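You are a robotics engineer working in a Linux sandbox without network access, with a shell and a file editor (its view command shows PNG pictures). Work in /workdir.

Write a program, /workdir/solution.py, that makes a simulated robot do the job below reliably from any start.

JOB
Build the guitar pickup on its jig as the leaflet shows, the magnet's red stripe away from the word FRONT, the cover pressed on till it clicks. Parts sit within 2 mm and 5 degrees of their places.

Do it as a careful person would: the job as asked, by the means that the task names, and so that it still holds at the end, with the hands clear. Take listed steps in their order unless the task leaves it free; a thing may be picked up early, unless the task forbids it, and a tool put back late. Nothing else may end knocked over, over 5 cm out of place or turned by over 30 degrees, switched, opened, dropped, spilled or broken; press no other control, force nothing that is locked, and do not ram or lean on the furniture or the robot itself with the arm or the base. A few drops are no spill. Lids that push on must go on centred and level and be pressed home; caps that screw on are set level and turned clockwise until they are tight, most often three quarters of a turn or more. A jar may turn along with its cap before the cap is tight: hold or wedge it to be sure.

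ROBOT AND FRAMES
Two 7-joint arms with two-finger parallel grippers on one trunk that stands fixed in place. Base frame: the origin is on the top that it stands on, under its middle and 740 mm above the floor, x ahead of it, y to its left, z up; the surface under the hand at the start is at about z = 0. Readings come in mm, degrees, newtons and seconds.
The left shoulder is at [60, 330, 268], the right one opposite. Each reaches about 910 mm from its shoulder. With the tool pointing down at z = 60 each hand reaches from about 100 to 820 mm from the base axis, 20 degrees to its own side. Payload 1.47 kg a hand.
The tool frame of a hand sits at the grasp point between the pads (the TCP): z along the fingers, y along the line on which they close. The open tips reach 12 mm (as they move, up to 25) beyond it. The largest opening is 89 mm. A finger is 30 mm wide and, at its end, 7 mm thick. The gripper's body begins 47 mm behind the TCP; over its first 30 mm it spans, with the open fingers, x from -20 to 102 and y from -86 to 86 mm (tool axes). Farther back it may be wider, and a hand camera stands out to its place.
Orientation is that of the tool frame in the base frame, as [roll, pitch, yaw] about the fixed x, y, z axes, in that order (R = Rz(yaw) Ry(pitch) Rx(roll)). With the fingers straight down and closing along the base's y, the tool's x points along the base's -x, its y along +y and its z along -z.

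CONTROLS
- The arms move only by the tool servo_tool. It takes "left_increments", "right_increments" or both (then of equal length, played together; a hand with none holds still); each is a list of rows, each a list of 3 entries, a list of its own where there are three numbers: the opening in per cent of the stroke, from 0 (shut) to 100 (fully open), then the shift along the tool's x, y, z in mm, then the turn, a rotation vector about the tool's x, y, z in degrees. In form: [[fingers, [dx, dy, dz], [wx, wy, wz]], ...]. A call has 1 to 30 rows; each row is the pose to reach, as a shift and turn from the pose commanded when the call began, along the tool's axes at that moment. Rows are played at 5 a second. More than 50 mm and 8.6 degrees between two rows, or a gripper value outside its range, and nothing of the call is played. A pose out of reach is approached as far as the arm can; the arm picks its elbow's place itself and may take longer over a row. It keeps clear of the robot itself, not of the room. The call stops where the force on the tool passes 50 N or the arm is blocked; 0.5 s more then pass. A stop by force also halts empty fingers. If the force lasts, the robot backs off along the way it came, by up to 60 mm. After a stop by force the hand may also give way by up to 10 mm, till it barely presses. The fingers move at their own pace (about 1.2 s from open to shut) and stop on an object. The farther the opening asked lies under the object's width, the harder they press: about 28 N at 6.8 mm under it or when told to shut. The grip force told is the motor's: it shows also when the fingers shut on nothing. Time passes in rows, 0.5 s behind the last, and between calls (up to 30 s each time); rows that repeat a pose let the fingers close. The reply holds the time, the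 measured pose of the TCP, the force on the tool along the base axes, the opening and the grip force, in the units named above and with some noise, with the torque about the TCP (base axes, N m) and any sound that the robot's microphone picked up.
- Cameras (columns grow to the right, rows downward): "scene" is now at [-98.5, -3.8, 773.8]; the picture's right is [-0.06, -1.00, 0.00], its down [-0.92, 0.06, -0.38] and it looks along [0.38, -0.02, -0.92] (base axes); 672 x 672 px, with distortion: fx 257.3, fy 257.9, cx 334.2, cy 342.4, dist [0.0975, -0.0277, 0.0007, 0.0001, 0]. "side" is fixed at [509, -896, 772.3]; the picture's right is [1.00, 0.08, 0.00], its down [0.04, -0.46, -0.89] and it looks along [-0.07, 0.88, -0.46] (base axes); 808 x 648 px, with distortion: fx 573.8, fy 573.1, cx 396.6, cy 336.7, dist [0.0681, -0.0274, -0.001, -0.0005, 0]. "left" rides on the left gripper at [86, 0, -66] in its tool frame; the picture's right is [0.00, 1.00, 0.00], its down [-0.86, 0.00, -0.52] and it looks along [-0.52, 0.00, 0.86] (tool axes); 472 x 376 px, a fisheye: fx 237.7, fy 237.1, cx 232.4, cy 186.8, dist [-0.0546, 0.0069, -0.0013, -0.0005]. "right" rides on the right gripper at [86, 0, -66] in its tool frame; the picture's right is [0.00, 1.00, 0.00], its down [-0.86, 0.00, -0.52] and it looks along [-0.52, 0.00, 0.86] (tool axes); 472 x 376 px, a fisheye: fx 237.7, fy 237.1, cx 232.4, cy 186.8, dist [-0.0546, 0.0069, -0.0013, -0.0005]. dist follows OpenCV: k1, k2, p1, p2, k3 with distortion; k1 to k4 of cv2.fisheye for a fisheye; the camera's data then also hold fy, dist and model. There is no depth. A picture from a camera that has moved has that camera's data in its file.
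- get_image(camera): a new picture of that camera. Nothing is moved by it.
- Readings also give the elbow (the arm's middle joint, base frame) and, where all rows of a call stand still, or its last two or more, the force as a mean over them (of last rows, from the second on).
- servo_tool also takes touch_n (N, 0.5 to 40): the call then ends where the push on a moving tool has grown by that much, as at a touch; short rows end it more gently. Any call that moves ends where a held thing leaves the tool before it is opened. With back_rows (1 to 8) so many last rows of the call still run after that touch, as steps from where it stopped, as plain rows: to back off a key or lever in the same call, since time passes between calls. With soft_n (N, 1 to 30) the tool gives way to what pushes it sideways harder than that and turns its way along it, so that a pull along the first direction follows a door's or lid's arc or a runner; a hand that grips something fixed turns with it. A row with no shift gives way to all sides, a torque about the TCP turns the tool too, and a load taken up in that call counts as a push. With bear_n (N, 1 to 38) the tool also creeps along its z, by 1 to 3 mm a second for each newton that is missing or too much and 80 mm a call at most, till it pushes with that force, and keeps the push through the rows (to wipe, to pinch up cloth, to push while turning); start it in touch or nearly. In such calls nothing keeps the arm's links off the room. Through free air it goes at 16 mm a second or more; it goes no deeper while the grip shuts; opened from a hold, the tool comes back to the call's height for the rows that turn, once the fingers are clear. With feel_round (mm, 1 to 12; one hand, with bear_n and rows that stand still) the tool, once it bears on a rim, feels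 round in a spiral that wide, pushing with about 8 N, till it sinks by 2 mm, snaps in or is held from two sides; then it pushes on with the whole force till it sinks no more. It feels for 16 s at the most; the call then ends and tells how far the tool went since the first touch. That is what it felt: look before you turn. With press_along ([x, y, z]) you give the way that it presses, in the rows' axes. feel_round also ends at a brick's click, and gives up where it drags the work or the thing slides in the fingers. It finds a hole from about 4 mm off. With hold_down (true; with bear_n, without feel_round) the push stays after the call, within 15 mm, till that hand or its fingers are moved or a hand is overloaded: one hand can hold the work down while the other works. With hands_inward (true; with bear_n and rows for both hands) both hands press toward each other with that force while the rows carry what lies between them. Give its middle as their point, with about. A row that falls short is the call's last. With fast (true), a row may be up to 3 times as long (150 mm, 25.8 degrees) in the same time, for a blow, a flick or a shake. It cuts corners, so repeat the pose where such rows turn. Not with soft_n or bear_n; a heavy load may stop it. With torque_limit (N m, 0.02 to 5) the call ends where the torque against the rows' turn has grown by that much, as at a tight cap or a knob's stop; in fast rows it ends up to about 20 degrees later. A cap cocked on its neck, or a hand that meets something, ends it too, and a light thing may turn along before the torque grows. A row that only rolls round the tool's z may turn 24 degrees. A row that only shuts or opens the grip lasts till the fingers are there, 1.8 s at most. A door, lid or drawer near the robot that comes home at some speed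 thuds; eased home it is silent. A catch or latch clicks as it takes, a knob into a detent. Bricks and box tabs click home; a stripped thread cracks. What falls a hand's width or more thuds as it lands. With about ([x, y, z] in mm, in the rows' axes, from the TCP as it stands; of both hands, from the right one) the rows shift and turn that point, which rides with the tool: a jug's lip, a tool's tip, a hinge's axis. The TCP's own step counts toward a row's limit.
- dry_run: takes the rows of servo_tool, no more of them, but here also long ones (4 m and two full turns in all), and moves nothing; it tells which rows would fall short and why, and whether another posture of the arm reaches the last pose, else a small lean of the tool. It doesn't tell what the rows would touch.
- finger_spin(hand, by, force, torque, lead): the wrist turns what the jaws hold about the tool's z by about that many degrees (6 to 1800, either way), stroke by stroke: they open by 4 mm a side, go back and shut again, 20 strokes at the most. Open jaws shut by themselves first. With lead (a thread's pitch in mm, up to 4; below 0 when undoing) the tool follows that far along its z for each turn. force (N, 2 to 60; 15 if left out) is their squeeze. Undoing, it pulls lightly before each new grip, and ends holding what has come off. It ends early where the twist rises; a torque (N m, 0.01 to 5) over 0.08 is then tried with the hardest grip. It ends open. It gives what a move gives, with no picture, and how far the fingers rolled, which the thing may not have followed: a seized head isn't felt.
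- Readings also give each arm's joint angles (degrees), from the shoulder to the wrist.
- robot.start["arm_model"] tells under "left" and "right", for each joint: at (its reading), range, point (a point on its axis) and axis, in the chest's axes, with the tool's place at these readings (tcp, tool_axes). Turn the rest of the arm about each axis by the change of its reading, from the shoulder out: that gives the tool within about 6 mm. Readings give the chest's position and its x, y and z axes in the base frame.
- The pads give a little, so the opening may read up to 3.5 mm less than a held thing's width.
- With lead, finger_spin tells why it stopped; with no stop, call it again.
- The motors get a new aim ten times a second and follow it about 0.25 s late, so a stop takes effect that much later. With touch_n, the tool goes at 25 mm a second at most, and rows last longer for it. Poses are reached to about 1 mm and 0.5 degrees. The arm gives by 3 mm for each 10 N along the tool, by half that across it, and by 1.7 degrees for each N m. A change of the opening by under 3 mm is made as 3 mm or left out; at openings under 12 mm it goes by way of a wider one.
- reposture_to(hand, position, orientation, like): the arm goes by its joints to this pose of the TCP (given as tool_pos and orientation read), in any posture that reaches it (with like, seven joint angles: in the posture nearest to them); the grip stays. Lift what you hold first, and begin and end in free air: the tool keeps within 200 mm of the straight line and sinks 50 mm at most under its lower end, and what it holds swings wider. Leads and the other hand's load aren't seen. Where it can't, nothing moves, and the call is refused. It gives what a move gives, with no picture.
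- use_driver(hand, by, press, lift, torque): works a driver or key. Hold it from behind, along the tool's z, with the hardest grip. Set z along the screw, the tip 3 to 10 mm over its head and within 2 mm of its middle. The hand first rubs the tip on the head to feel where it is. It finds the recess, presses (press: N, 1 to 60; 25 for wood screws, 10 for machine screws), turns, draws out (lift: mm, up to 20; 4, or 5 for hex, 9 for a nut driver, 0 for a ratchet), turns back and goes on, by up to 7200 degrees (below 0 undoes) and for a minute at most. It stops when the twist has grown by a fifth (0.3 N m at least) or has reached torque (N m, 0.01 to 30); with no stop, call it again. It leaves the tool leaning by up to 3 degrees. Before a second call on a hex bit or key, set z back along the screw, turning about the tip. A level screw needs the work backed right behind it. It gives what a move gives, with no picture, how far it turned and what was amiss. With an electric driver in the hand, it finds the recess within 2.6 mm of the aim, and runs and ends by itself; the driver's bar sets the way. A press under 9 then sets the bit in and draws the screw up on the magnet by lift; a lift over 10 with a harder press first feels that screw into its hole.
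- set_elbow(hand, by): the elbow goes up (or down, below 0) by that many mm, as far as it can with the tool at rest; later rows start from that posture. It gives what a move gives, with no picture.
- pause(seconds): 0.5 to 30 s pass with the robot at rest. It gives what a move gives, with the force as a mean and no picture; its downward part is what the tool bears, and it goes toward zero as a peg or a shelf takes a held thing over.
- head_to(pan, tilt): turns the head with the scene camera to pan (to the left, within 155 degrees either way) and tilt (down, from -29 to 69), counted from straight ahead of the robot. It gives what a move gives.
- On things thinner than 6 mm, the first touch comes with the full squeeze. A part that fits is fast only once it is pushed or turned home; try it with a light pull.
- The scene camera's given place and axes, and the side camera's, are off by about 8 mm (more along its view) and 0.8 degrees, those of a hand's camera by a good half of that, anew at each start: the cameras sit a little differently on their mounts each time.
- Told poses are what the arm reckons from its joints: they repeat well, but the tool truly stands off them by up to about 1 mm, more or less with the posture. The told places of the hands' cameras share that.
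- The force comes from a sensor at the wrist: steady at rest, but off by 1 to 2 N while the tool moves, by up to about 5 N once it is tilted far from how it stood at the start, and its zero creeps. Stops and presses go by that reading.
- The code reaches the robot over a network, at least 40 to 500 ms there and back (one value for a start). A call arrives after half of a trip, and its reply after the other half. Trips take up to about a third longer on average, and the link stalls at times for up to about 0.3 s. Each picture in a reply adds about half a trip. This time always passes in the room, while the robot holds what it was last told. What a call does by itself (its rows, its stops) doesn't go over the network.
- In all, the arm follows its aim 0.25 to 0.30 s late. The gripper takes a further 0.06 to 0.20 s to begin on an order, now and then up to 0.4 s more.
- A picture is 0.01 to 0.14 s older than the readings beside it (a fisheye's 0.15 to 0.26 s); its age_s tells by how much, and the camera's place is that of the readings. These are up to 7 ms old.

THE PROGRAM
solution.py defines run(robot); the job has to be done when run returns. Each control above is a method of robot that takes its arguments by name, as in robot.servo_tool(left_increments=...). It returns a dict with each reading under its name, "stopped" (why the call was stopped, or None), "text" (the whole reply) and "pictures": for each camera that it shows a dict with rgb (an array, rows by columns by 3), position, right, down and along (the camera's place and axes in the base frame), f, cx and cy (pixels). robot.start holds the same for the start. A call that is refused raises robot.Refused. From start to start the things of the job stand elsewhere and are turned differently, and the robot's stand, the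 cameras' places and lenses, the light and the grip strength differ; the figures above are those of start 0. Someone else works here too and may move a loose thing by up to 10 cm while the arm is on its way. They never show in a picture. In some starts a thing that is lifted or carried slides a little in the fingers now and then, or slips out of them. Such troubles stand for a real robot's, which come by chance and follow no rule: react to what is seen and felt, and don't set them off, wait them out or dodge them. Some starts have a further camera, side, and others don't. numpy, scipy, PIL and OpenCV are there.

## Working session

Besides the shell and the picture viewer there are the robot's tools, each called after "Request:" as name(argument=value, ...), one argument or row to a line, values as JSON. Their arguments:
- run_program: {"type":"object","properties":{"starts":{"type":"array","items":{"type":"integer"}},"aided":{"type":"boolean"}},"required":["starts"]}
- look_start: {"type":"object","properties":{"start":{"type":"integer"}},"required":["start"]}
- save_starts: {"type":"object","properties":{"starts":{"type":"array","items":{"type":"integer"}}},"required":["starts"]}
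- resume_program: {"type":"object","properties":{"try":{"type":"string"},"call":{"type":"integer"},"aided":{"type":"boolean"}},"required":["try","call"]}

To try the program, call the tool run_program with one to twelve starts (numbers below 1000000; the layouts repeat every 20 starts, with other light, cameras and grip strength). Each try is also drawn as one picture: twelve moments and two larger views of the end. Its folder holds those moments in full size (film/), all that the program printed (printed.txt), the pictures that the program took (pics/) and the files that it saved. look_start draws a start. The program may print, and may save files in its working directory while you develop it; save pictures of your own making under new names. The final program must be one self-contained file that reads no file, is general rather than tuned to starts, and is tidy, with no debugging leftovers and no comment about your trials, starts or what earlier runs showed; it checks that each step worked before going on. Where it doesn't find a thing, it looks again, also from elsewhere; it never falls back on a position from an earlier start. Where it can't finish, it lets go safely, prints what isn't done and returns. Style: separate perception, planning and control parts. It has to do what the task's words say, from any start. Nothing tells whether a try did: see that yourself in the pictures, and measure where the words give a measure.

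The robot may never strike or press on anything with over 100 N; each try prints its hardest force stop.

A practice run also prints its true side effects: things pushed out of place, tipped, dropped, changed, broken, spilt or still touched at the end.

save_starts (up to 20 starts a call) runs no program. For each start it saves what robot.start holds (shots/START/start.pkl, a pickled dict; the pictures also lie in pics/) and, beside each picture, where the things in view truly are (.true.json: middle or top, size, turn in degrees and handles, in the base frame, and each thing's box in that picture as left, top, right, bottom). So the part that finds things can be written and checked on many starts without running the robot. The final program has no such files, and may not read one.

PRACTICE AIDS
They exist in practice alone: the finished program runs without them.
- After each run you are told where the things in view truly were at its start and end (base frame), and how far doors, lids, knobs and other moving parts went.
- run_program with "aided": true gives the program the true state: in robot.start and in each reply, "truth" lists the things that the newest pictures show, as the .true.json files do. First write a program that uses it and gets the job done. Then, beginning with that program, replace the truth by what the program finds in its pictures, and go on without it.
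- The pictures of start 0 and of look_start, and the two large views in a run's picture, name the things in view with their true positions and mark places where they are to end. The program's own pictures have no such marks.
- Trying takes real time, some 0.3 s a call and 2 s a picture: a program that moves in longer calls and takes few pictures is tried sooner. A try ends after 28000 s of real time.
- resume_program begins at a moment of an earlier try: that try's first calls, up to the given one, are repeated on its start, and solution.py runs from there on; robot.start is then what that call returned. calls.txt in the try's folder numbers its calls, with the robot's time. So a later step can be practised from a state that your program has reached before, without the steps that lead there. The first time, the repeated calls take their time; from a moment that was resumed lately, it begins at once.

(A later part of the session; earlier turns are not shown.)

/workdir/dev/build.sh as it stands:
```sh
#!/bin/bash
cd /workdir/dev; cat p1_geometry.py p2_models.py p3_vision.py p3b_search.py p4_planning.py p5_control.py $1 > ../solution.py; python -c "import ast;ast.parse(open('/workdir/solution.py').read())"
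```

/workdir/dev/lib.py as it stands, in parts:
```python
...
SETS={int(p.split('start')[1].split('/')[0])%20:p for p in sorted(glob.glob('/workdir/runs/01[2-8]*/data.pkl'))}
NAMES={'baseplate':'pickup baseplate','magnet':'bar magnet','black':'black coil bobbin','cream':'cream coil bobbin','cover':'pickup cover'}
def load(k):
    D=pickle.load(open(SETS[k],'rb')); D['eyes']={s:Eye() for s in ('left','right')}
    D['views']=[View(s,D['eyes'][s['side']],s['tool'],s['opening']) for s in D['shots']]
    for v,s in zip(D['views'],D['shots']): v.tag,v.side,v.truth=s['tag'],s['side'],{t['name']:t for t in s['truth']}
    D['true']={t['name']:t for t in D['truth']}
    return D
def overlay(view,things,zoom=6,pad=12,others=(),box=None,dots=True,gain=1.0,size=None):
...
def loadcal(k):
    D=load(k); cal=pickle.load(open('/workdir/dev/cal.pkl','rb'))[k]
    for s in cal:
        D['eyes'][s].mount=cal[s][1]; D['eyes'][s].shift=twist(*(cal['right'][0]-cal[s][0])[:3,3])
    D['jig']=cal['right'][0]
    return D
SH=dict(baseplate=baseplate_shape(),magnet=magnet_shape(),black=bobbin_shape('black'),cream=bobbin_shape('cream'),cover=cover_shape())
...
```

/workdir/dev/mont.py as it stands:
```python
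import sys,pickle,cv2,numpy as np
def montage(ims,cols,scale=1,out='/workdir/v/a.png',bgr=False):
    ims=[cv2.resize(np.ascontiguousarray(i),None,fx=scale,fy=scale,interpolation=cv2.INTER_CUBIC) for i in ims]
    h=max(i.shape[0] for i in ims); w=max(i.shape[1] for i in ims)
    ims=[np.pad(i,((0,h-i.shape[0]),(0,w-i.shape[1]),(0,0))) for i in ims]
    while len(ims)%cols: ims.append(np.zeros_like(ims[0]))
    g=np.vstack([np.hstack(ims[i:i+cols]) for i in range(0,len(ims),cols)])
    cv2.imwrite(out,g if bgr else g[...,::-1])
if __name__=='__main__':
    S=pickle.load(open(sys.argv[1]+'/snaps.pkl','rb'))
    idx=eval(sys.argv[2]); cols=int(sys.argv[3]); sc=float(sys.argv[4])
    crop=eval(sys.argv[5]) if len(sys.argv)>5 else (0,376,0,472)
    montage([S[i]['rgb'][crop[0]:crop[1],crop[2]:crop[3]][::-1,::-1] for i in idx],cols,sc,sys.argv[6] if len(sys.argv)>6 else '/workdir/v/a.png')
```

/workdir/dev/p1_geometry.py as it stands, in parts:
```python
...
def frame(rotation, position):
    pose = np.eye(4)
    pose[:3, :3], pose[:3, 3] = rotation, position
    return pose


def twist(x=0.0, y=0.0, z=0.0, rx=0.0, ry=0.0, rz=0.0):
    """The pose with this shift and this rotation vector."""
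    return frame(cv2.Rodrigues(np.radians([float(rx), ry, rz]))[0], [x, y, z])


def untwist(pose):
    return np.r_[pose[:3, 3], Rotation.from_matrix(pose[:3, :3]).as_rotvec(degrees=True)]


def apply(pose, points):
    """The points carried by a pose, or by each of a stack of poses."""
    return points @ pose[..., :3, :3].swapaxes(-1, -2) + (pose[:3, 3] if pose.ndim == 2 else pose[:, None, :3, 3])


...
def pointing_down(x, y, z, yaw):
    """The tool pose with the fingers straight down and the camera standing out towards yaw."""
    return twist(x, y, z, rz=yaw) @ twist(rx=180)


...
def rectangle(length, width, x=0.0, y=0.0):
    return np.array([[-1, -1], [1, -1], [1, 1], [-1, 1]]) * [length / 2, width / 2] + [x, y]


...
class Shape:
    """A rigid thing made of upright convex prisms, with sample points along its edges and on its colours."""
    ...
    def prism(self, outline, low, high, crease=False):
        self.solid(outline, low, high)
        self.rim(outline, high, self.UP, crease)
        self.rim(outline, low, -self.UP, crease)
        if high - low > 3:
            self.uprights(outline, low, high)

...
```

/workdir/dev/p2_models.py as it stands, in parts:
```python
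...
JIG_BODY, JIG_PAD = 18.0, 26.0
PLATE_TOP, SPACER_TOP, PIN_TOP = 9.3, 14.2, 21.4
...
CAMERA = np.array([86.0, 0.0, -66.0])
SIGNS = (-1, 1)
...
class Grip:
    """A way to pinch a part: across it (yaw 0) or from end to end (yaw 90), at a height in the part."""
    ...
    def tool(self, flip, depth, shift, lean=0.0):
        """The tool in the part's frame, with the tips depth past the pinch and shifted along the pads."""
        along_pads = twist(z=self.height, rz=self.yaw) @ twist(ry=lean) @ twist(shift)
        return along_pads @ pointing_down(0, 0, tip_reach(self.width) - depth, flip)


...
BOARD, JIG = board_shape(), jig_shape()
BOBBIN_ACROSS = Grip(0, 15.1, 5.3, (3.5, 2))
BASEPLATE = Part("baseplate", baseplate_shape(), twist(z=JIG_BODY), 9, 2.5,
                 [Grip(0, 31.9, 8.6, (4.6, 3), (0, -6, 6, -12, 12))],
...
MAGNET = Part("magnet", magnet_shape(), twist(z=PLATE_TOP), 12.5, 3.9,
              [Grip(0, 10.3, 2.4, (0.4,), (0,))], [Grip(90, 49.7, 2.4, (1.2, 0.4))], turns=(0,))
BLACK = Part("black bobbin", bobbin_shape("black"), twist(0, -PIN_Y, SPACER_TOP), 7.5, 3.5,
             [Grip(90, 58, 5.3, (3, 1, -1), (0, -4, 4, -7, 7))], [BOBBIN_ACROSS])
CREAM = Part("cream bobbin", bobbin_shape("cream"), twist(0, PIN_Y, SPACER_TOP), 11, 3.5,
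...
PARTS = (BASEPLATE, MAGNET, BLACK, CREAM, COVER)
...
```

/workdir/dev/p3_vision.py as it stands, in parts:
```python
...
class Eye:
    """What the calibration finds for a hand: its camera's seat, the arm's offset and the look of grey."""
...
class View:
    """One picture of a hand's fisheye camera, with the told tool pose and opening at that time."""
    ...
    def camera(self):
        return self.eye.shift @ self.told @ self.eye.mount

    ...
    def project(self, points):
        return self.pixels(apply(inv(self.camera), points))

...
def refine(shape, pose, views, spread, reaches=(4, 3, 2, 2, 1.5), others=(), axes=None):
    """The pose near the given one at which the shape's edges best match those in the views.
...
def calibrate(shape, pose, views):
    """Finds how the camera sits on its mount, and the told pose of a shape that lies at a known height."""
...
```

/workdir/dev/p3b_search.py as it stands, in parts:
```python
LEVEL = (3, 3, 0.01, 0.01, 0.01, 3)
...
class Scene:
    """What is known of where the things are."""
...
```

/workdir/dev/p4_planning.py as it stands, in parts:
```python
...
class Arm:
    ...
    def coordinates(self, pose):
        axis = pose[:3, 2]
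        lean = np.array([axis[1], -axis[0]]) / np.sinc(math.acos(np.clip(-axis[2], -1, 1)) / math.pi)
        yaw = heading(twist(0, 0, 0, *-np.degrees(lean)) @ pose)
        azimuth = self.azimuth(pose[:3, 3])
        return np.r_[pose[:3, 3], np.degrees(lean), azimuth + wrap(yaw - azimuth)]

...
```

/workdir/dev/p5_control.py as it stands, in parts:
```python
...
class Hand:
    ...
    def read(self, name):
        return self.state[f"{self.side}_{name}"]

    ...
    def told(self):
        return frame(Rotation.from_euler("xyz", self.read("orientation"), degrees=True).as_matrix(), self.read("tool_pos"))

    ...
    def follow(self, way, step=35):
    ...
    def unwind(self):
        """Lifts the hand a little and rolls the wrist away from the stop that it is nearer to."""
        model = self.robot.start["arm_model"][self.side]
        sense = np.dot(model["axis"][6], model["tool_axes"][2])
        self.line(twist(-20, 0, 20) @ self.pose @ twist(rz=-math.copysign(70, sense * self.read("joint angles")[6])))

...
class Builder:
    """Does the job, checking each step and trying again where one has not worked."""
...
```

View /workdir/v/a.png

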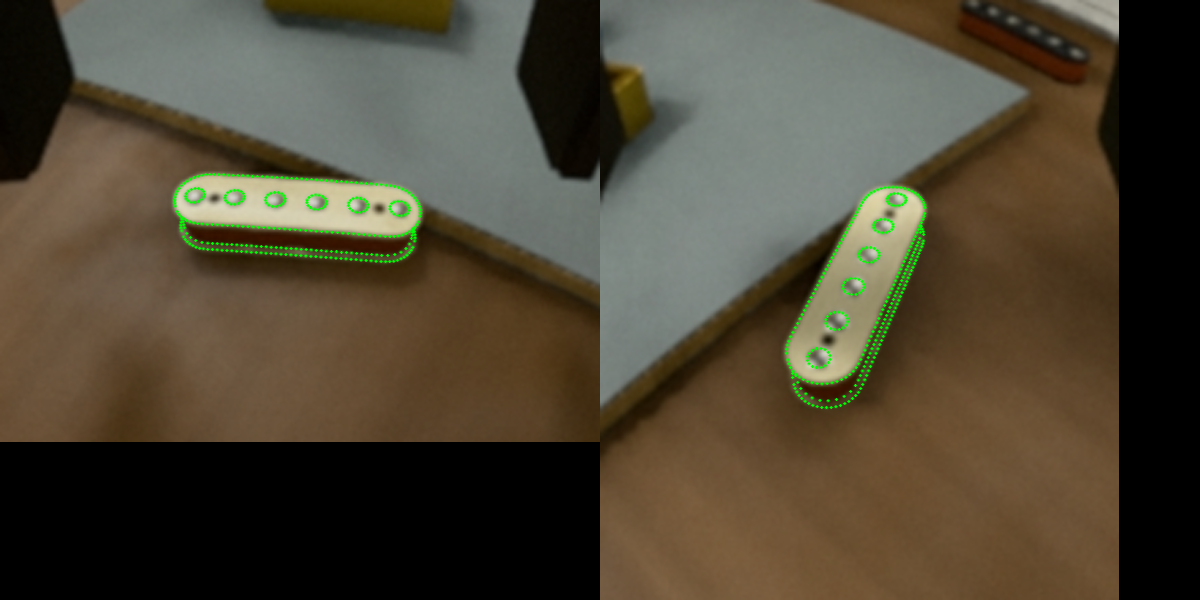

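```bash
cd /workdir/dev; export OMP_NUM_THREADS=1 OPENBLAS_NUM_THREADS=1; python - <<'EOF'
s=open('p2_models.py').read()
s=s.replace('''BOBBIN_ACROSS = Grip(0, 15.1, 5.3, (3.5, 2))
''','''BOBBIN_GRIPS = [Grip(0, 15.1, 5.3, (3.5, 2), (0, -9, 9, -18, 18, -27, 27)), Grip(90, 58, 5.3, (3, 0), (0, -11, 11))]
''')
s=s.replace("[BOBBIN_ACROSS])","BOBBIN_GRIPS)")
open('p2_models.py','w').write(s)
EOF
python s11.py "(9,)"; ./build.sh d3.py
```

```text
 9 | basep t9 15/11 | magne t0 0/- (moved) | black t1 16/18 | cream t0 LAY 63/63 | cover t0 0/0 31+39s
```

Request:
run_program(
  starts=[39],
  aided=true,
)

```text
start 39: the program ran to its end; ended at 326 s after 177 calls; force stops 0; side effects: none; picture: runs/021_start39/film.png
truly, at the start (base frame, mm): pickup baseplate middle [157.0, 96.0, 11.0], turned -85.0 degrees; bar magnet middle [340.0, 130.0, 20.0], turned 90.0 degrees; black coil bobbin middle [446.0, 56.0, 6.0], turned 145.0 degrees; cream coil bobbin middle [201.0, -10.0, 15.0], turned -123.0 degrees; pickup cover middle [293.0, -150.0, 19.0], turned -90.0 degrees; guitar pickup leaflet middle [600.0, 64.0, 133.0], turned -90.0 degrees; pickup jig middle [295.0, -10.0, 22.0], turned -90.0 degrees; pickup work board middle [295.0, -10.0, 9.0], turned -90.0 degrees; blue pedal lead middle [314.0, 453.0, 4.0]; blue patch plug middle [205.0, 432.0, 7.0], turned -90.0 degrees; yellow pedal lead middle [314.0, -473.0, 4.0]; blue patch plug middle [205.0, 474.0, 7.0], turned -90.0 degrees; yellow patch plug middle [205.0, -452.0, 7.0], turned -90.0 degrees; red pedal lead middle [314.0, 537.0, 4.0]; drum pad set volume knob middle [811.0, -270.0, 84.0], turned to 0.0 degrees (shut 0.0, open 270.0)
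truly, at the end (base frame, mm): pickup baseplate middle [295.0, -10.0, 38.0], turned -90.0 degrees; bar magnet middle [295.0, -11.0, 41.0], turned -90.0 degrees; black coil bobbin middle [446.0, 56.0, 6.0], turned 145.0 degrees; cream coil bobbin middle [201.0, -10.0, 15.0], turned -123.0 degrees; pickup cover middle [293.0, -150.0, 19.0], turned -90.0 degrees; blue pedal lead middle [314.0, 453.0, 4.0]; yellow pedal lead middle [314.0, -473.0, 4.0]; blue patch plug middle [205.0, 432.0, 7.0], turned -90.0 degrees; yellow patch plug middle [205.0, -452.0, 7.0], turned -90.0 degrees; blue patch plug middle [205.0, 474.0, 7.0], turned -90.0 degrees; yellow patch plug middle [205.0, -494.0, 7.0], turned -90.0 degrees; red pedal lead middle [314.0, 537.0, 4.0]; red patch plug middle [205.0, 516.0, 7.0], turned -90.0 degrees; green patch plug middle [205.0, -536.0, 7.0], turned -90.0 degrees; green pedal lead middle [314.0, -557.0, 4.0]; green patch plug middle [205.0, -578.0, 7.0], turned -90.0 degrees
truly, parts that move: drum pad set volume knob turns from 0 (shut) to 270 (open) degrees: 0 at the start, 0 to 0 on the way, 0 at the end
  -0.6   29.3 -180.    -2.1    0.6] unbound [   2.3   -0.6   26.8 -179.9   -0.2    0.8] side [   0.1   -0.6   29.3 -180.    -2.1    0.5] 0.74 true [295.0, -12.0, 57.0] y-90.0 t1
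[108 110s]   jig [25] [295.7 -11.1   9.   -0.    0.  -89.9]
[120 116s]   lower True [ 0.18 -0.14 -3.95 -0.17 -0.36 -0.01] [-0.8 -0.6  3. ] 10.9
[120 116s]   release [295.6 -10.9  37.7  -0.2   0.4 -90. ] 10.9 20.9
[129 122s]   jig [26, 27] [295.5 -10.9   9.    0.    0.  -90.1]
[129 123s] seated magnet False [26, 27] [ 1.49  0.64  2.08  1.4  -2.82  0.04] [0.95, 0.98] [0.2  0.39] true [295.0, -11.0, 41.0] y-90.0 t4
Trying again: the magnet does not sit right.
[134 128s] measure magnet True [28, 29] [295.2 -12.8  37.6   0.9  -3.4 -89.8] [0.98, 0.85] true [295.0, -11.0, 41.0] y-90.0 t4
Trying again: the magnet lies out of the hands' reach.
[140 136s] measure magnet True [30, 31] [295.4 -12.6  37.6   0.4  -3.9 -89.5] [0.95, 0.99] true [295.0, -11.0, 41.0] y-90.0 t4
Trying again: the magnet lies out of the hands' reach.
[146 144s] measure magnet True [32, 33] [295.5 -12.6  37.9   0.8  -3.4 -89.9] [0.98, 0.88] true [295.0, -11.0, 41.0] y-90.0 t4
Trying again: the magnet lies out of the hands' reach.
[151 151s] measure magnet True [34, 35] [295.4 -12.5  37.6   1.   -3.3 -90. ] [0.88, 0.95] true [295.0, -11.0, 41.0] y-90.0 t4
Trying again: the magnet lies out of the hands' reach.
[156 159s] measure magnet True [36, 37] [295.2 -12.7  37.6   0.6  -4.2 -89.3] [0.95, 0.93] true [295.0, -11.0, 41.0] y-90.0 t4
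Trying again: the magnet lies out of the hands' reach.
[161 166s] measure magnet True [38, 39] [295.2 -12.8  37.4   0.3  -3.9 -89.4] [0.94, 0.98] true [295.0, -11.0, 41.0] y-90.0 t4
Trying again: the magnet lies out of the hands' reach.
[166 173s] measure magnet True [40, 41] [295.4 -12.7  37.6   0.6  -3.2 -90. ] [0.98, 0.87] true [295.0, -11.0, 41.0] y-90.0 t4
Trying again: the magnet lies out of the hands' reach.
[171 181s] measure magnet True [42, 43] [295.4 -12.4  37.7   0.5  -3.2 -90.1] [0.88, 0.96] true [295.0, -11.0, 41.0] y-90.0 t4
Trying again: the magnet lies out of the hands' reach.
[176 189s] measure magnet True [44, 45] [295.4 -12.3  37.7   0.7  -3.3 -90.1] [0.97, 0.91] true [295.0, -11.0, 41.0] y-90.0 t4
Trying again: the magnet lies out of the hands' reach.
Gave up, as the magnet could not be fitted. Not done: the magnet is not fitted, the black bobbin is not fitted, the cream bobbin is not fitted, the cover is not fitted, the cover is not pressed home.
[177 191s] END t 325.6
```

```bash
cd /workdir; head -40 runs/021_start39/printed.txt | cut -c1-260; cat > dev/lg.py <<'EOF'
exec(open('/workdir/dev/lib.py').read())
PT={p.name.split()[0]:p for p in PARTS}
def loadlog(run):
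    L=pickle.load(open(glob.glob(f'/workdir/runs/{run}*/log.pkl')[0],'rb'))
    eyes={s:Eye(*e) for s,e in L['eyes'].items()}
    V=[View(s,eyes[s['side']],s['tool'],s['opening']) for s in L['shots']]
    for v,s in zip(V,L['shots']): v.truth={t['name']:t for t in s['truth'] or []}; v.call=s['call']
    S=Scene(); c=L['scene']; S.jig,S.board,S.leaflet,S.rest=c['jig'],c['board'],c['leaflet'],c['rest']
    S.fitted={PT[n.split()[0]]:v for n,v in c['fitted'].items()}; S.loose={PT[n.split()[0]]:v for n,v in c['loose'].items()}
    return V,S
def crop(v,point,r=45,size=380,things=(),gain=1.2):
    c=v.project(np.array([point],float))[0]; k=r*237/norm(v.camera[:3,3]-point)
    box=np.r_[np.maximum(c-k,0),c+k].astype(int)
    return overlay(v,list(things) or [(JIG,twist(*point))],box=box,dots=bool(things),size=size,gain=gain)
EOF
python - <<'EOF'
exec(open('/workdir/dev/lg.py').read())
V,S=loadlog('021')
montage([crop(V[i],[295,-10,40],r=38,size=500) for i in (22,23,25,26,27,29)],3)
EOF
```

```text
[6 6s] room [294.   -9.2   9.    0.    0.  -90. ] [292.1 -13.1   0.    0.    0.  -89.9] (array([492.3, 127.5,   0. ,   0. ,   0. , -89.9]), np.float64(270.27))
[10 10s]   touch right [294.7  -7.9  60.2 180.    0.1 180. ] [ 0.1 -0.1  0.3]
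[24 20s] calibrated right [-0.82 -0.9   7.3  -0.17  0.16  0.17] [0.  0.  0.3] [106.97 123.44 130.7 ]
[29 25s]   touch left [ 295.1  -11.6   60.2 -179.9   -0.1  179.8] [ 0.6 -0.2  0.3]
[43 35s] calibrated left [ 0.81  3.67 -6.6  -0.55  0.35 -0.44] [ 0.3  -0.57  0.3 ] [121.8  131.06 129.69]
[43 36s] room [295.6 -11.    9.    0.    0.  -90.1] [295.6 -10.8  -0.    0.    0.  -90.1] (array([509.2,  64.5,   0. ,   0. ,   0. , -89.6]), np.float64(423.0))
[43 38s] seek magnet True [0, 3, 6, 1, 9, 12] [341.1 129.2  16.2  -0.6  -0.2  90. ] true [340.0, 130.0, 20.0] y90.0 t0
[43 41s] seek cover True [0, 3, 6, 1, 9, 12] [ 293.6 -151.     8.9   -0.4    0.2  -90.2] true [293.0, -150.0, 19.0] y-90.0 t0
[43 46s] seek cream bobbin True [0, 3, 6, 1, 9, 12] [ 201.7  -11.    20.1  178.     0.7 -122.9] true [201.0, -10.0, 15.0] y-123.0 t0
[43 50s] seek baseplate True [0, 3, 6, 1, 9, 12] [157.6  95.3   0.3   1.7  -0.3  94.8] true [157.0, 96.0, 11.0] y-85.0 t0
[43 55s] seek black bobbin True [0, 3, 6, 1, 9, 12] [446.4  53.7   0.3  -2.5   0.2 -35. ] true [446.0, 56.0, 6.0] y145.0 t0
[52 71s] measure baseplate True [14, 15] [157.5  94.9   0.    0.   -0.  -85.3] [0.83, 0.84] true [157.0, 96.0, 11.0] y-85.0 t0
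[55 73s] MOVE right baseplate fit [  0.    0.   29.2 180.    0.  180. ] 36.9 to [295.6 -11.   27.    0.    0.  -90.1]
[56 74s] confirm baseplate True 16 [157.5  95.1   0.    0.   -0.  -85.1] 0.84 true [157.0, 96.0, 11.0] y-85.0 t0
[61 76s]   lower False [-0.34 -0.17  0.66  0.    0.1   0.1 ] [ 0.   0.2 -0.4] 37.1
[63 78s]   load 17 [   0.3    0.3   28.7 -179.9    0.1  179.9] unbound [   0.9    0.5   28.2 -179.3   -0.2  179.7] prior [   0.2    0.1   28.7 -180.     0.1  179.9] 0.85
[67 82s]   follow True 18 [   0.3    0.3   28.7 -179.9    0.1  179.9] unbound [   0.1    0.2   29.1 -179.5    0.2  179.9] side [   0.5    0.1   28.7 -179.8   -0.   180. ] 0.86 true [295.0, -10.0, 54.0] y-90.0 t0
[67 82s]   jig [18] [295.1 -11.2   9.   -0.   -0.  -90.1]
[78 87s]   lower True [ 0.32  0.03 -2.3   0.02  0.02  0.07] [-1.  -3.4 10.7] 31.7
[78 87s]   release [295.1 -10.9  26.8  -0.    0.  -90.2] 31.7 19.2
[87 92s]   jig [19, 20] [295.4 -11.1   9.   -0.    0.  -90. ]
[87 92s] seated baseplate True [19, 20] [-0.02 -0.21 -0.13  0.25  0.16 -0.11] [0.87, 0.89] [0.67 0.54] true [295.0, -10.0, 38.0] y-90.0 t0
[93 99s] measure magnet True [21, 22] [340.7 129.2  17.1   0.   -0.   89.7] [0.99, 0.85] true [340.0, 130.0, 20.0] y90.0 t0
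[96 101s] MOVE right magnet fit [  0.    0.   27.3 180.    0.    0. ] 18.3 to [295.2 -11.   36.3   0.    0.  -90.1]
[97 101s] confirm magnet True 23 [340.3 129.1  17.1   0.   -0.   89.8] 0.86 true [340.0, 130.0, 20.0] y90.0 t0
[101 103s]   lower False [-1.05 -0.18  0.74  0.1  -0.    0.05] [-0.2  0.  -0.3] 18.2
[103 105s]   load 24 [  0.6   0.3  26.9 179.9   0.   -0. ] unbound [  2.8   0.3  24.6 179.9   1.7   0.1] prior [  0.8   0.1  26.9 179.9   0.   -0.1] 0.92
[108 110s]   follow True 25 [  -0.1   -0.6   29.3 -180.    -2.1    0.6] unbound [   2.3   -0.6   26.8 -179.9   -0.2    0.8] side [   0.1   -0.6   29.3 -180.    -2.1    0.5] 0.74 true [295.0, -12.0, 57.0] y-90.0 t1
[108 110s]   jig [25] [295.7 -11.1   9.   -0.    0.  -89.9]
[120 116s]   lower True [ 0.18 -0.14 -3.95 -0.17 -0.36 -0.01] [-0.8 -0.6  3. ] 10.9
[120 116s]   release [295.6 -10.9  37.7  -0.2   0.4 -90. ] 10.9 20.9
[129 122s]   jig [26, 27] [295.5 -10.9   9.    0.    0.  -90.1]
[129 123s] seated magnet False [26, 27] [ 1.49  0.64  2.08  1.4  -2.82  0.04] [0.95, 0.98] [0.2  0.39] true [295.0, -11.0, 41.0] y-90.0 t4
Trying again: the magnet does not sit right.
[134 128s] measure magnet True [28, 29] [295.2 -12.8  37.6   0.9  -3.4 -89.8] [0.98, 0.85] true [295.0, -11.0, 41.0] y-90.0 t4
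Trying again: the magnet lies out of the hands' reach.
[140 136s] measure magnet True [30, 31] [295.4 -12.6  37.6   0.4  -3.9 -89.5] [0.95, 0.99] true [295.0, -11.0, 41.0] y-90.0 t4
Trying again: the magnet lies out of the hands' reach.
[146 144s] measure magnet True [32, 33] [295.5 -12.6  37.9   0.8  -3.4 -89.9] [0.98, 0.88] true [295.0, -11.0, 41.0] y-90.0 t4
Trying again: the magnet lies out of the hands' reach.
```

View /workdir/v/a.png

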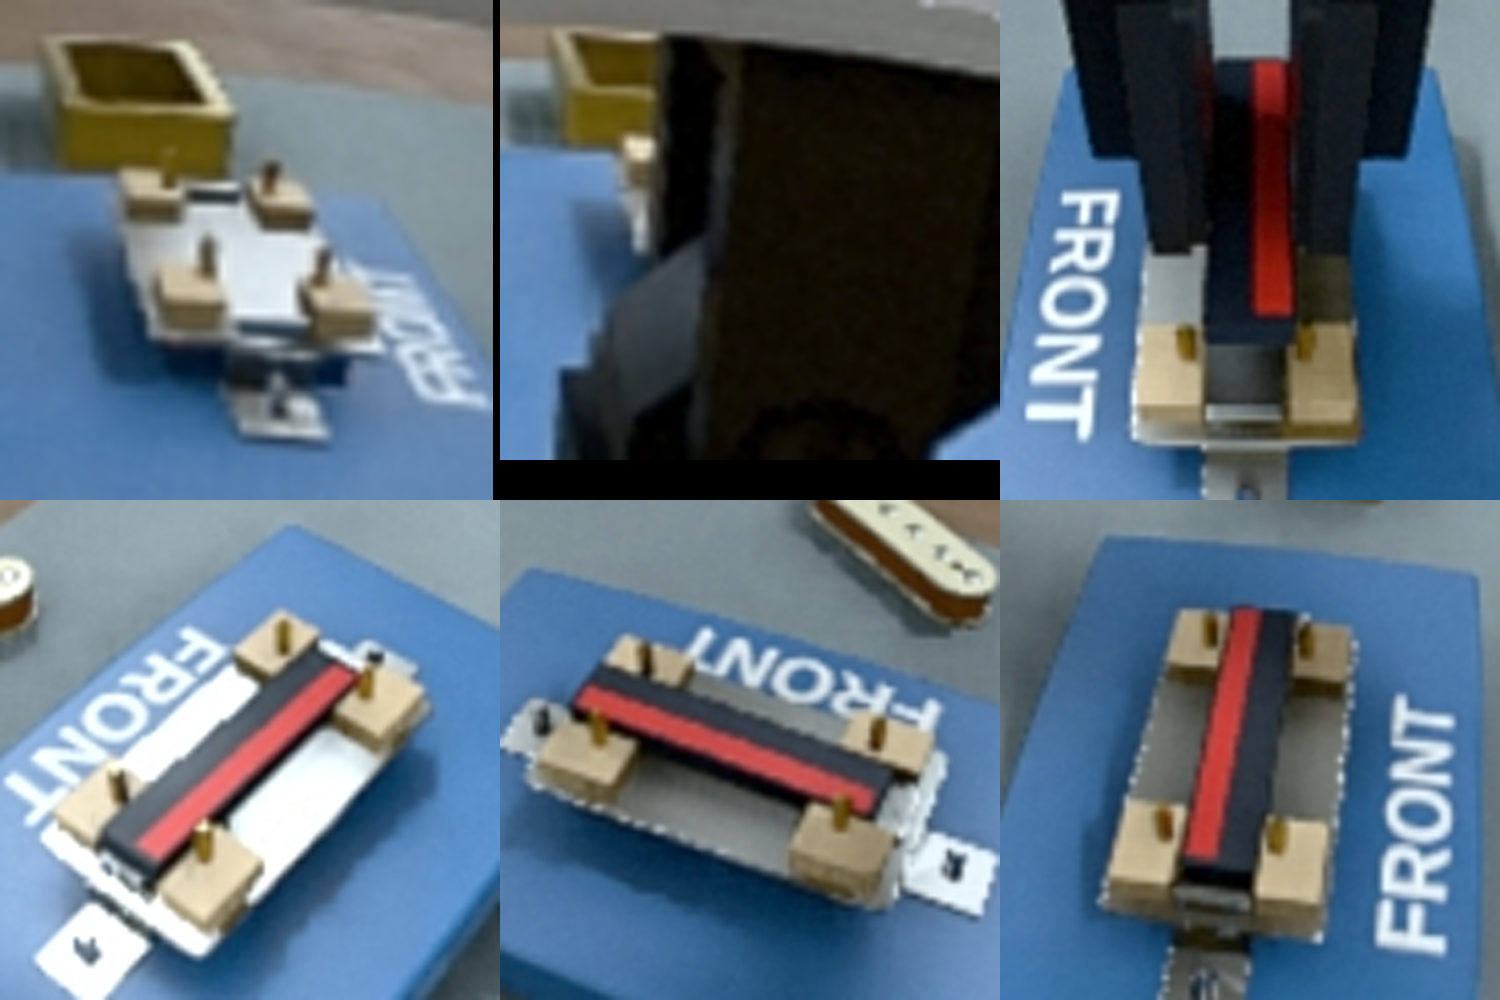

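```bash
cd /workdir; python - <<'EOF'
exec(open('/workdir/dev/lg.py').read())
V,S=loadlog('021')
ims=[]
for i in (23,24,25):
    v=V[i]; T=v.eye.shift@v.tool
    P=T@twist(0.8,0.1,26.9,rx=180) if i>23 else twist(340.3,129.1,17.1,rz=89.8)
    c=apply(P,MAGNET.shape.middle)
    ims.append((crop(v,c,r=26,size=500,gain=1.8),crop(v,c,r=26,size=500,gain=1.8,things=[(MAGNET.shape,P)])))
montage([a for a,b in ims]+[b for a,b in ims],3)
EOF
```

```text
(no output)
```

View /workdir/v/a.png

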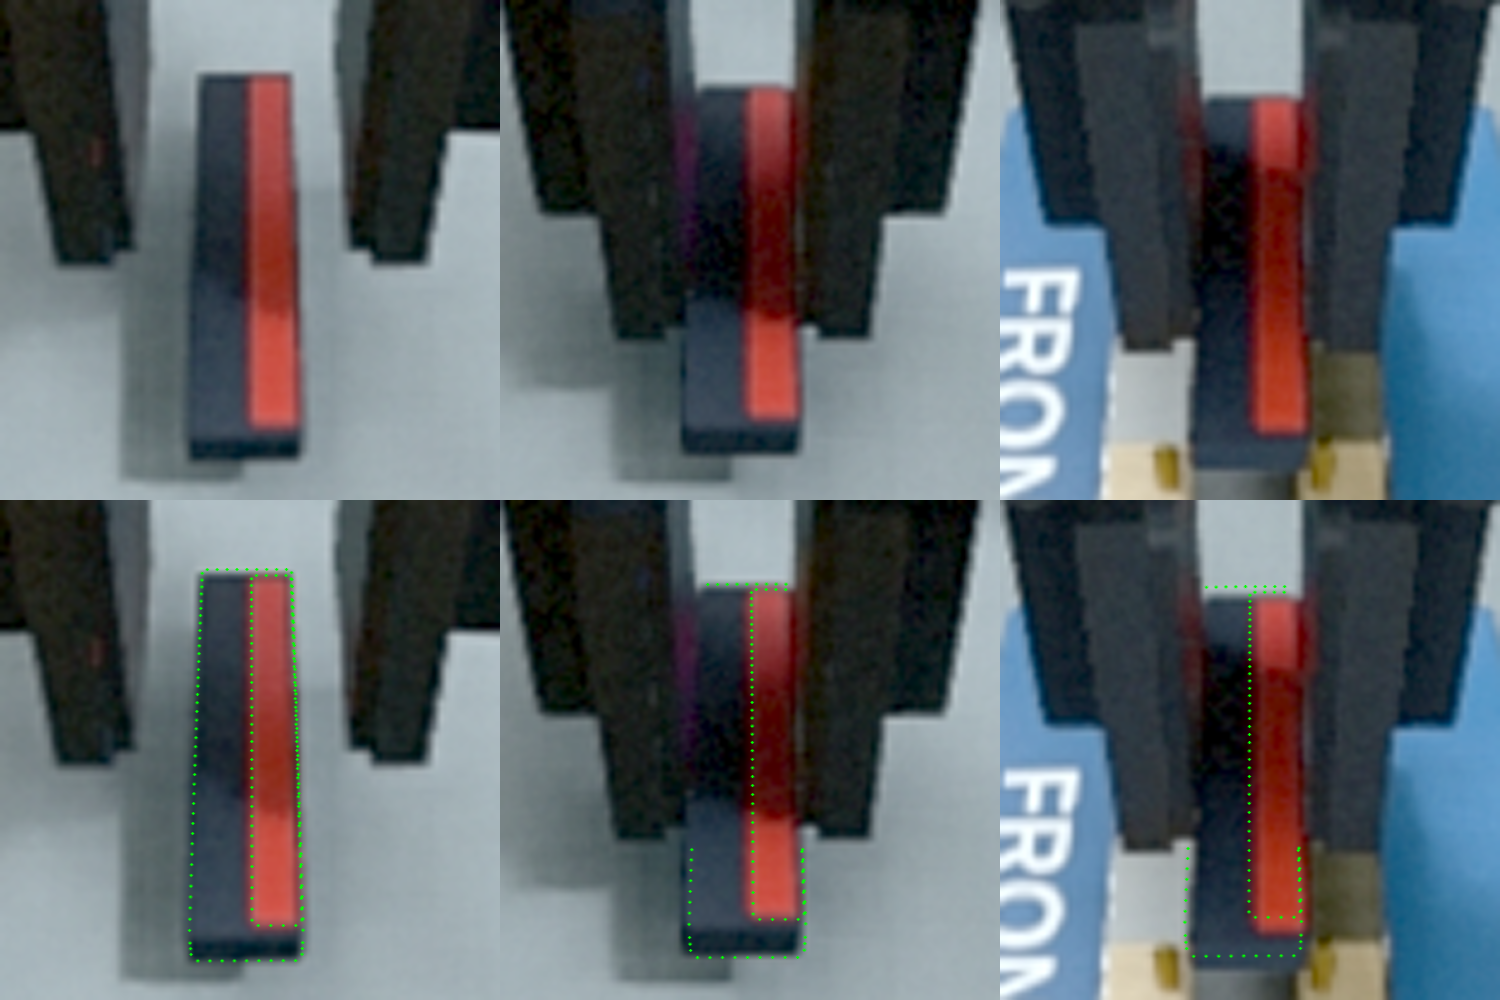

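```bash
cd /workdir; python - <<'EOF'
exec(open('/workdir/dev/lg.py').read())
V,S=loadlog('021')
ref={}
for i,v in enumerate(V[:34]):
    m=inv(v.tool)@v.told
    if i==0: M=twist(*CAMERA)@frame(m[:3,:3],[0,0,0]); print(m)
    print(i,v.call,untwist(inv(v.tool)@v.told@inv(M)))
EOF
sed -n 100,125p runs/021_start39/calls.txt | cut -c1-220
```

```text
[[ -0.    -0.86  -0.52  85.92]
 [  1.    -0.     0.    -0.67]
 [ -0.    -0.52   0.86 -66.05]
 [  0.     0.     0.     1.  ]]
0 5 [-0.08 -0.67 -0.05  0.   -0.    0.  ]
1 6 [-0.08  0.1   0.21  0.03 -0.02 -0.21]
2 14 [-0.09 -0.63 -0.34  0.01 -0.06 -0.14]
3 16 [-0.21 -0.11  0.01  0.09  0.04 -0.23]
4 18 [-0.75  0.31 -0.51  0.13  0.03 -0.07]
5 20 [ 0.66  0.97 -0.17  0.15 -0.01 -0.21]
6 22 [ 1.54  0.44  0.04  0.13 -0.   -0.15]
7 24 [ 1.23 -0.19 -0.4   0.15 -0.1  -0.23]
8 33 [ 0.21 -0.07  0.28  0.06  0.05 -0.12]
9 35 [ 0.28 -0.24  0.03 -0.   -0.05 -0.07]
10 37 [ 0.38 -0.48  0.14  0.17 -0.1  -0.13]
11 39 [ 0.61  0.25 -0.07  0.19 -0.04 -0.07]
12 41 [ 0.72  0.65  0.66  0.23  0.   -0.14]
13 43 [ 0.35  0.54  0.33  0.12 -0.01 -0.13]
14 48 [-0.38 -0.59 -0.31 -0.01 -0.07 -0.09]
15 52 [-0.46  0.34  0.15  0.1   0.03 -0.17]
16 56 [-0.64  0.27  0.1   0.05  0.1  -0.12]
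17 63 [-0.26  0.46 -0.06  0.05  0.12 -0.17]
18 67 [-0.36  0.25  0.28  0.14  0.02 -0.14]
19 84 [-0.3   0.49 -0.06  0.1   0.09 -0.19]
20 87 [ 0.71  0.98  0.04  0.21  0.06 -0.2 ]
21 90 [ 0.7   0.94 -0.44  0.27  0.07 -0.18]
22 93 [-0.61  0.72  0.21  0.13  0.04 -0.09]
23 97 [-0.16  0.31  0.15  0.07  0.03 -0.15]
24 103 [-0.47  0.68 -0.27  0.13  0.02 -0.13]
25 108 [ 1.31 -0.34 -0.32  0.1  -0.12 -0.14]
26 126 [ 1.19  0.22 -0.55  0.16 -0.07 -0.16]
27 129 [ 0.32  1.11 -0.51  0.16  0.03 -0.07]
28 131 [ 0.18  1.12 -0.42  0.17  0.02 -0.05]
29 134 [-0.3   0.27 -0.1   0.11  0.04 -0.12]
30 137 [-0.41  0.34 -0.29  0.12  0.04 -0.12]
31 140 [ 0.68  0.91  0.1   0.2   0.07 -0.22]
32 143 [ 0.44  1.32 -0.39  0.19  0.07 -0.16]
33 146 [-0.16  0.71 -0.09  0.07  0.07 -0.14]
100 197.3 s servo_tool
101 198.3 s servo_tool
102 200.6 s servo_tool
103 200.9 s get_image
104 203.3 s servo_tool
105 204.8 s servo_tool
106 209.4 s servo_tool
107 211.8 s servo_tool
108 212.2 s get_image
109 213.8 s servo_tool
110 214.9 s servo_tool
111 215.9 s servo_tool
112 217.0 s servo_tool
113 218.0 s servo_tool
114 219.1 s servo_tool
115 220.1 s servo_tool
116 221.1 s servo_tool
117 222.2 s servo_tool
118 223.2 s servo_tool
119 224.2 s servo_tool
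120 225.3 s servo_tool
121 227.3 s servo_tool
122 229.3 s servo_tool
123 229.7 s dry_run
124 232.0 s servo_tool
125 234.8 s servo_tool
```

```bash
cd /workdir/dev; cat > d4.py <<'EOF'

np.set_printoptions(suppress=True, precision=2, linewidth=220)
def run(robot):
    b=Builder(robot); R,L=b.hands
    for h in b.hands: h.unwind()
    def cam(p):
        axes = np.column_stack([p["right"], p["down"], p["along"]])
        return frame(Rotation.from_matrix(axes).as_matrix(), p["position"])
    L.follow([L.arm.coordinates(L.pose),L.arm.coordinates(L.home)])
    h=R; st=robot.start; p=st['pictures']['right']
    T0=frame(Rotation.from_euler("xyz", st['right_orientation'], degrees=True).as_matrix(), st['right_tool_pos'])
    print('start mount',inv(T0)@cam(p)); print({k:v for k,v in p.items() if k!='rgb'})
    M=inv(T0)@cam(p)
    for yaw in (180,135,90,0,-80,0,90,180):
        g=pointing_down(295,-10,110,yaw)
        h.follow([h.arm.coordinates(h.pose),h.arm.coordinates(g)])
        a=h.told; c1=cam(robot.get_image(camera='right')['pictures']['right'])@inv(M)
        h.state=robot.pause(seconds=1.0); b2=h.told
        c2=cam(robot.get_image(camera='right')['pictures']['right'])@inv(M)
        h.state=robot.pause(seconds=1.0); b3=h.told
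        print(yaw,'reply',(a-g)[:3,3],'cam',(c1-g)[:3,3],'pause',(b2-g)[:3,3],'cam',(c2-g)[:3,3],'pause',(b3-g)[:3,3],'rot',untwist(inv(g)@a)[3:],untwist(inv(g)@c1)[3:],untwist(inv(g)@b2)[3:],untwist(inv(g)@c2)[3:])
EOF
./build.sh d4.py
```

```text
(no output)
```

Request:
run_program(
  starts=[39],
  aided=true,
)

```text
start 39: the program ran to its end; ended at 71 s after 43 calls; force stops 0; side effects: none; picture: runs/022_start39/film.png
truly, at the start (base frame, mm): pickup baseplate middle [157.0, 96.0, 11.0], turned -85.0 degrees; bar magnet middle [340.0, 130.0, 20.0], turned 90.0 degrees; black coil bobbin middle [446.0, 56.0, 6.0], turned 145.0 degrees; cream coil bobbin middle [201.0, -10.0, 15.0], turned -123.0 degrees; pickup cover middle [293.0, -150.0, 19.0], turned -90.0 degrees; guitar pickup leaflet middle [600.0, 64.0, 133.0], turned -90.0 degrees; pickup jig middle [295.0, -10.0, 22.0], turned -90.0 degrees; pickup work board middle [295.0, -10.0, 9.0], turned -90.0 degrees; blue pedal lead middle [314.0, 453.0, 4.0]; blue patch plug middle [205.0, 432.0, 7.0], turned -90.0 degrees; yellow pedal lead middle [314.0, -473.0, 4.0]; blue patch plug middle [205.0, 474.0, 7.0], turned -90.0 degrees; yellow patch plug middle [205.0, -452.0, 7.0], turned -90.0 degrees; red pedal lead middle [314.0, 537.0, 4.0]; drum pad set volume knob middle [811.0, -270.0, 84.0], turned to 0.0 degrees (shut 0.0, open 270.0)
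truly, at the end (base frame, mm): pickup baseplate middle [157.0, 96.0, 11.0], turned -85.0 degrees; bar magnet middle [340.0, 130.0, 20.0], turned 90.0 degrees; black coil bobbin middle [446.0, 56.0, 6.0], turned 145.0 degrees; cream coil bobbin middle [201.0, -10.0, 15.0], turned -123.0 degrees; pickup cover middle [293.0, -150.0, 19.0], turned -90.0 degrees; pickup jig middle [295.0, -10.0, 22.0], turned -90.0 degrees; pickup work board middle [295.0, -10.0, 9.0], turned -90.0 degrees; blue pedal lead middle [314.0, 453.0, 4.0]; blue patch plug middle [205.0, 432.0, 7.0], turned -90.0 degrees; blue patch plug middle [205.0, 474.0, 7.0], turned -90.0 degrees; red pedal lead middle [314.0, 537.0, 4.0]; red patch plug middle [205.0, 516.0, 7.0], turned -90.0 degrees; guitar pickup leaflet middle [600.0, 64.0, 133.0], turned -90.0 degrees; red patch plug middle [205.0, 558.0, 7.0], turned -90.0 degrees
truly, parts that move: drum pad set volume knob turns from 0 (shut) to 270 (open) degrees: 0 at the start, 0 to 0 on the way, 0 at the end
start mount [[ -0.    -0.86  -0.52  86.  ]
 [  1.    -0.     0.    -0.62]
 [ -0.    -0.52   0.86 -66.1 ]
 [  0.     0.     0.     1.  ]]
{'position': array([ 336.9, -188.6,  342.3]), 'right': array([0., 1., 0.]), 'down': array([ 0.86, -0.  ,  0.52]), 'along': array([ 0.52,  0.  , -0.86]), 'f': 237.7, 'cx': 232.4, 'cy': 186.8, 'fy': 237.1, 'dist': array([-0.05,  0.01, -0.  , -0.  ]), 'model': 'fisheye', 'age_s': 0.169}
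180 reply [-0.7  0.   0.1] cam [-0.62 -0.53  0.18] pause [-0.5 -0.3  0.3] cam [-0.63 -0.57  0.26] pause [-0.5 -0.3  0.3] rot [ 0.2 -0.  -0.2] [ 0.15  0.02 -0.15] [ 0.1 -0.  -0.1] [ 0.15  0.02 -0.12]
135 reply [0.3 0.2 0. ] cam [ 1.05 -0.11 -0.13] pause [0.4 0.1 0. ] cam [ 0.97 -0.08 -0.14] pause [0.4 0.1 0. ] rot [-0.2  0.2  0.2] [-0.13  0.22  0.11] [-0.2  0.2  0.1] [-0.13  0.23  0.09]
90 reply [-0.1  0.1 -0.3] cam [ 0.64 -0.25 -0.32] pause [-0.1  0.1 -0.3] cam [ 0.66 -0.25 -0.32] pause [-0.1  0.1 -0.3] rot [-0.2  0.1 -0.3] [-0.08  0.21 -0.36] [-0.2  0.1 -0.4] [-0.08  0.21 -0.37]
0 reply [-0.2  0.1  0.1] cam [ 0.87 -0.98  0.17] pause [0.  0.1 0.1] cam [ 0.87 -1.    0.17] pause [0.  0.1 0.1] rot [-0.1 -0.1  0.3] [ 0.04 -0.11  0.26] [-0.1 -0.1  0.2] [ 0.04 -0.11  0.24]
-80 reply [ 0.2  0.  -0.2] cam [ 0.17 -1.27  0.11] pause [ 0.2  0.  -0.1] cam [ 0.14 -1.18  0.1 ] pause [ 0.2  0.  -0.1] rot [-0.1 -0.1 -0. ] [ 0.08 -0.14 -0.11] [-0.1 -0.1 -0.1] [ 0.08 -0.14 -0.12]
0 reply [-0.1 -0.4  0.7] cam [ 0.83 -1.41  0.62] pause [-0.1 -0.4  0.7] cam [ 0.73 -1.37  0.62] pause [-0.1 -0.4  0.7] rot [-0.2 -0.2  0.1] [ 0.03 -0.15  0.18] [-0.2 -0.2  0.2] [ 0.03 -0.15  0.2 ]
90 reply [ 0.  -0.1 -0.6] cam [ 0.86 -0.38 -0.39] pause [ 0.   0.  -0.6] cam [ 0.83 -0.38 -0.39] pause [ 0.   0.  -0.6] rot [-0.2 -0.1 -0. ] [-0.07 -0.07  0.03] [-0.2 -0.1 -0. ] [-0.07 -0.07  0.05]
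180 reply [-0.2  0.2 -0.1] cam [-0.02 -0.09  0.11] pause [-0.2  0.2 -0.1] cam [-0.02 -0.02  0.11] pause [-0.2  0.2 -0.1] rot [-0.2 -0.   0.1] [-0.2  -0.07  0.1 ] [-0.2 -0.   0.1] [-0.2  -0.07  0.12]
```

```bash
cd /workdir/dev; export OMP_NUM_THREADS=1 OPENBLAS_NUM_THREADS=1; cat > s19.py <<'EOF'
exec(open('/workdir/dev/lib.py').read())
a=math.atan2(0.52,0.86)
for k in eval(sys.argv[1]):
    if k not in SETS: continue
    D=load(k); t=D['true']['pickup jig']['centre']; msg=f'{k:2d}'
    for s in ('right','left'):
        vs=[v for v in D['views'] if v.side==s and v.tag in('over','cal')]
        ms=np.array([untwist(inv(v.tool)@v.told) for v in vs])
        M=frame(Rotation.from_rotvec(ms[:,3:],degrees=True).mean().as_matrix(),CAMERA)
        told=[v.told for v in vs]; off=np.mean([(v.told-v.tool@M)[:3,3] for v in vs],0)
        msg+=f' | {s[0]} off{off}'
        for mode in ('cam','tool','mix'):
            for v,c in zip(vs,told): v.told={'cam':c,'tool':v.tool@M,'mix':frame(c[:3,:3],(v.tool@M)[:3,3])}[mode]
            vs[0].eye.mount=twist()
            J=calibrate(JIG,twist(t[0],t[1],D['pad'][s]-JIG_PAD,rz=-90),vs)
            per=np.array([untwist(inv(J)@refine(JIG,J,[v],LEVEL,(3,2,1.5)))[:2] for v in vs[1:]])
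            msg+=f' {mode} {J[:2,3]-t[:2]} {np.sqrt((per**2).mean()):.2f}'
    print(msg,flush=True)
EOF
(python s19.py "range(0,8)" > /tmp/a.txt &  python s19.py "range(8,16)" > /tmp/b.txt; wait); cat /tmp/a.txt /tmp/b.txt
```

```text
 0 | r off[0.78 0.02 0.19] cam [ 0.65 -0.69] 0.17 tool [-0.44 -0.53] 0.13 mix [-0.18 -0.6 ] 0.19 | l off[ 0.26  0.17 -0.26] cam [ 0.73 -0.21] 0.13 tool [ 0.16 -0.24] 0.21 mix [ 0.38 -0.38] 0.24
 1 | r off[-0.35  0.71  0.32] cam [-0.7   0.97] 0.10 tool [-0.52  0.11] 0.14 mix [-0.37  0.2 ] 0.10 | l off[-0.21  0.19  0.01] cam [-0.2   0.12] 0.19 tool [-0.18 -0.13] 0.07 mix [ 0.   -0.03] 0.10
 2 | r off[ 0.68 -0.04  0.31] cam [ 0.5  -0.57] 0.12 tool [-0.16 -0.45] 0.13 mix [-0.21 -0.48] 0.14 | l off[ 0.44  0.2  -0.25] cam [0.01 0.14] 0.19 tool [-0.49 -0.07] 0.15 mix [-0.53 -0.07] 0.19
 3 | r off[0.74 0.55 0.34] cam [1.08 0.51] 0.15 tool [ 0.22 -0.23] 0.22 mix [0.25 0.04] 0.21 | l off[ 0.18  0.38 -0.31] cam [0.1  0.29] 0.11 tool [-0.16 -0.26] 0.14 mix [-0.16 -0.16] 0.13
 4 | r off[-0.02  1.05  0.12] cam [0.44 0.55] 0.30 tool [ 0.25 -0.63] 0.15 mix [ 0.36 -0.58] 0.16 | l off[-0.21  0.49 -0.31] cam [0.44 0.13] 0.26 tool [ 0.65 -0.41] 0.30 mix [ 0.7  -0.36] 0.31
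 5 | r off[-0.7  -0.91  0.11] cam [-0.71 -1.65] 0.12 tool [-0.1  -0.53] 0.14 mix [ 0.03 -0.86] 0.14 | l off[-0.32 -0.56 -0.36] cam [-0.47 -0.88] 0.13 tool [-0.41 -0.01] 0.11 mix [-0.25 -0.19] 0.12
 6 | r off[0.63 0.38 0.12] cam [ 0.72 -0.33] 0.14 tool [ 0.04 -0.42] 0.18 mix [ 0.08 -0.63] 0.12 | l off[ 0.12  0.15 -0.13] cam [ 0.6 -0.4] 0.21 tool [ 0.46 -0.35] 0.11 mix [ 0.46 -0.59] 0.13
 7 | r off[ 0.77 -0.2   0.19] cam [ 0.57 -0.16] 0.12 tool [-0.25 -0.07] 0.19 mix [-0.27 -0.01] 0.18 | l off[ 0.2  -0.1  -0.18] cam [-0.14  0.01] 0.17 tool [-0.36 -0.2 ] 0.26 mix [-0.5  -0.17] 0.25
 8 | r off[-0.18  0.95  0.2 ] cam [-0.12  0.61] 0.16 tool [ 0.   -0.33] 0.20 mix [-0.15 -0.28] 0.23 | l off[-0.29  0.34 -0.13] cam [-0.32  0.15] 0.24 tool [-0.08  0.05] 0.09 mix [-0.16 -0.02] 0.12
 9 | r off[-0.92  0.12 -0.03] cam [-1.33 -0.73] 0.16 tool [-0.61 -0.81] 0.21 mix [-0.49 -0.77] 0.21 | l off[-0.4 -0.2 -0.1] cam [-0.26 -0.29] 0.10 tool [ 0.09 -0.08] 0.12 mix [ 0.12 -0.11] 0.12
10 | r off[0.1  0.8  0.19] cam [0.29 0.55] 0.09 tool [-0.12 -0.31] 0.14 mix [ 0.15 -0.27] 0.14 | l off[-0.05  0.45 -0.14] cam [0.31 0.37] 0.23 tool [ 0.27 -0.07] 0.11 mix [ 0.33 -0.03] 0.12
11 | r off[0.66 0.67 0.19] cam [1.03 1.4 ] 0.17 tool [0.4  0.21] 0.15 mix [0.39 0.67] 0.16 | l off[ 0.15  0.38 -0.21] cam [0.34 0.63] 0.08 tool [ 0.23 -0.09] 0.15 mix [0.16 0.25] 0.12
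13 | r off[0.71 0.57 0.11] cam [0.67 0.86] 0.34 tool [0.07 0.32] 0.34 mix [-0.06  0.19] 0.34 | l off[ 0.22  0.34 -0.23] cam [ 0.14 -0.11] 0.21 tool [ 0.02 -0.24] 0.20 mix [-0.17 -0.43] 0.23
14 | r off[-0.23  0.76  0.34] cam [-0.72  0.33] 0.13 tool [-0.26 -0.25] 0.15 mix [-0.5  -0.41] 0.18 | l off[-0.22  0.23 -0.24] cam [-0.32  0.35] 0.18 tool [0.01 0.1 ] 0.16 mix [-0.12 -0.04] 0.17
15 | r off[-0.78  0.48  0.12] cam [-0.89  0.82] 0.13 tool [-0.23  0.57] 0.14 mix [-0.09  0.4 ] 0.29 | l off[-0.55  0.01 -0.19] cam [-0.25 -0.3 ] 0.16 tool [ 0.17 -0.24] 0.09 mix [ 0.33 -0.39] 0.10
```

```bash
cd /workdir/dev; export OMP_NUM_THREADS=1 OPENBLAS_NUM_THREADS=1; cat > s20.py <<'EOF'
exec(open('/workdir/dev/lib.py').read())
R=pickle.load(open('/workdir/dev/poses.pkl','rb')); ims=[]
sh=Shape(0.6)
for e in SIGNS: sh.prism(rectangle(1.2,11,26.4*e),PLATE_TOP,PLATE_TOP+3.2,crease=True)
for k in (7,15,4):
    D=loadcal(k); vs=[v for v in D['views'] if v.tag==NAMES['baseplate']]
    P=refine(SH['baseplate'],R[k,'baseplate'],vs,[1,1,1,1,1,1])
    for v in vs:
        for e in SIGNS:
            c=apply(P,np.array([26*e,0,11.])); p=v.project(c[None])[0]; box=np.r_[p-20,p+20].astype(int)
            ims.append(overlay(v,[(sh,P)],box=box,size=370,others=[(SH['baseplate'],P)]))
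montage(ims,4)
EOF
python s20.py
```

```text
(no output)
```

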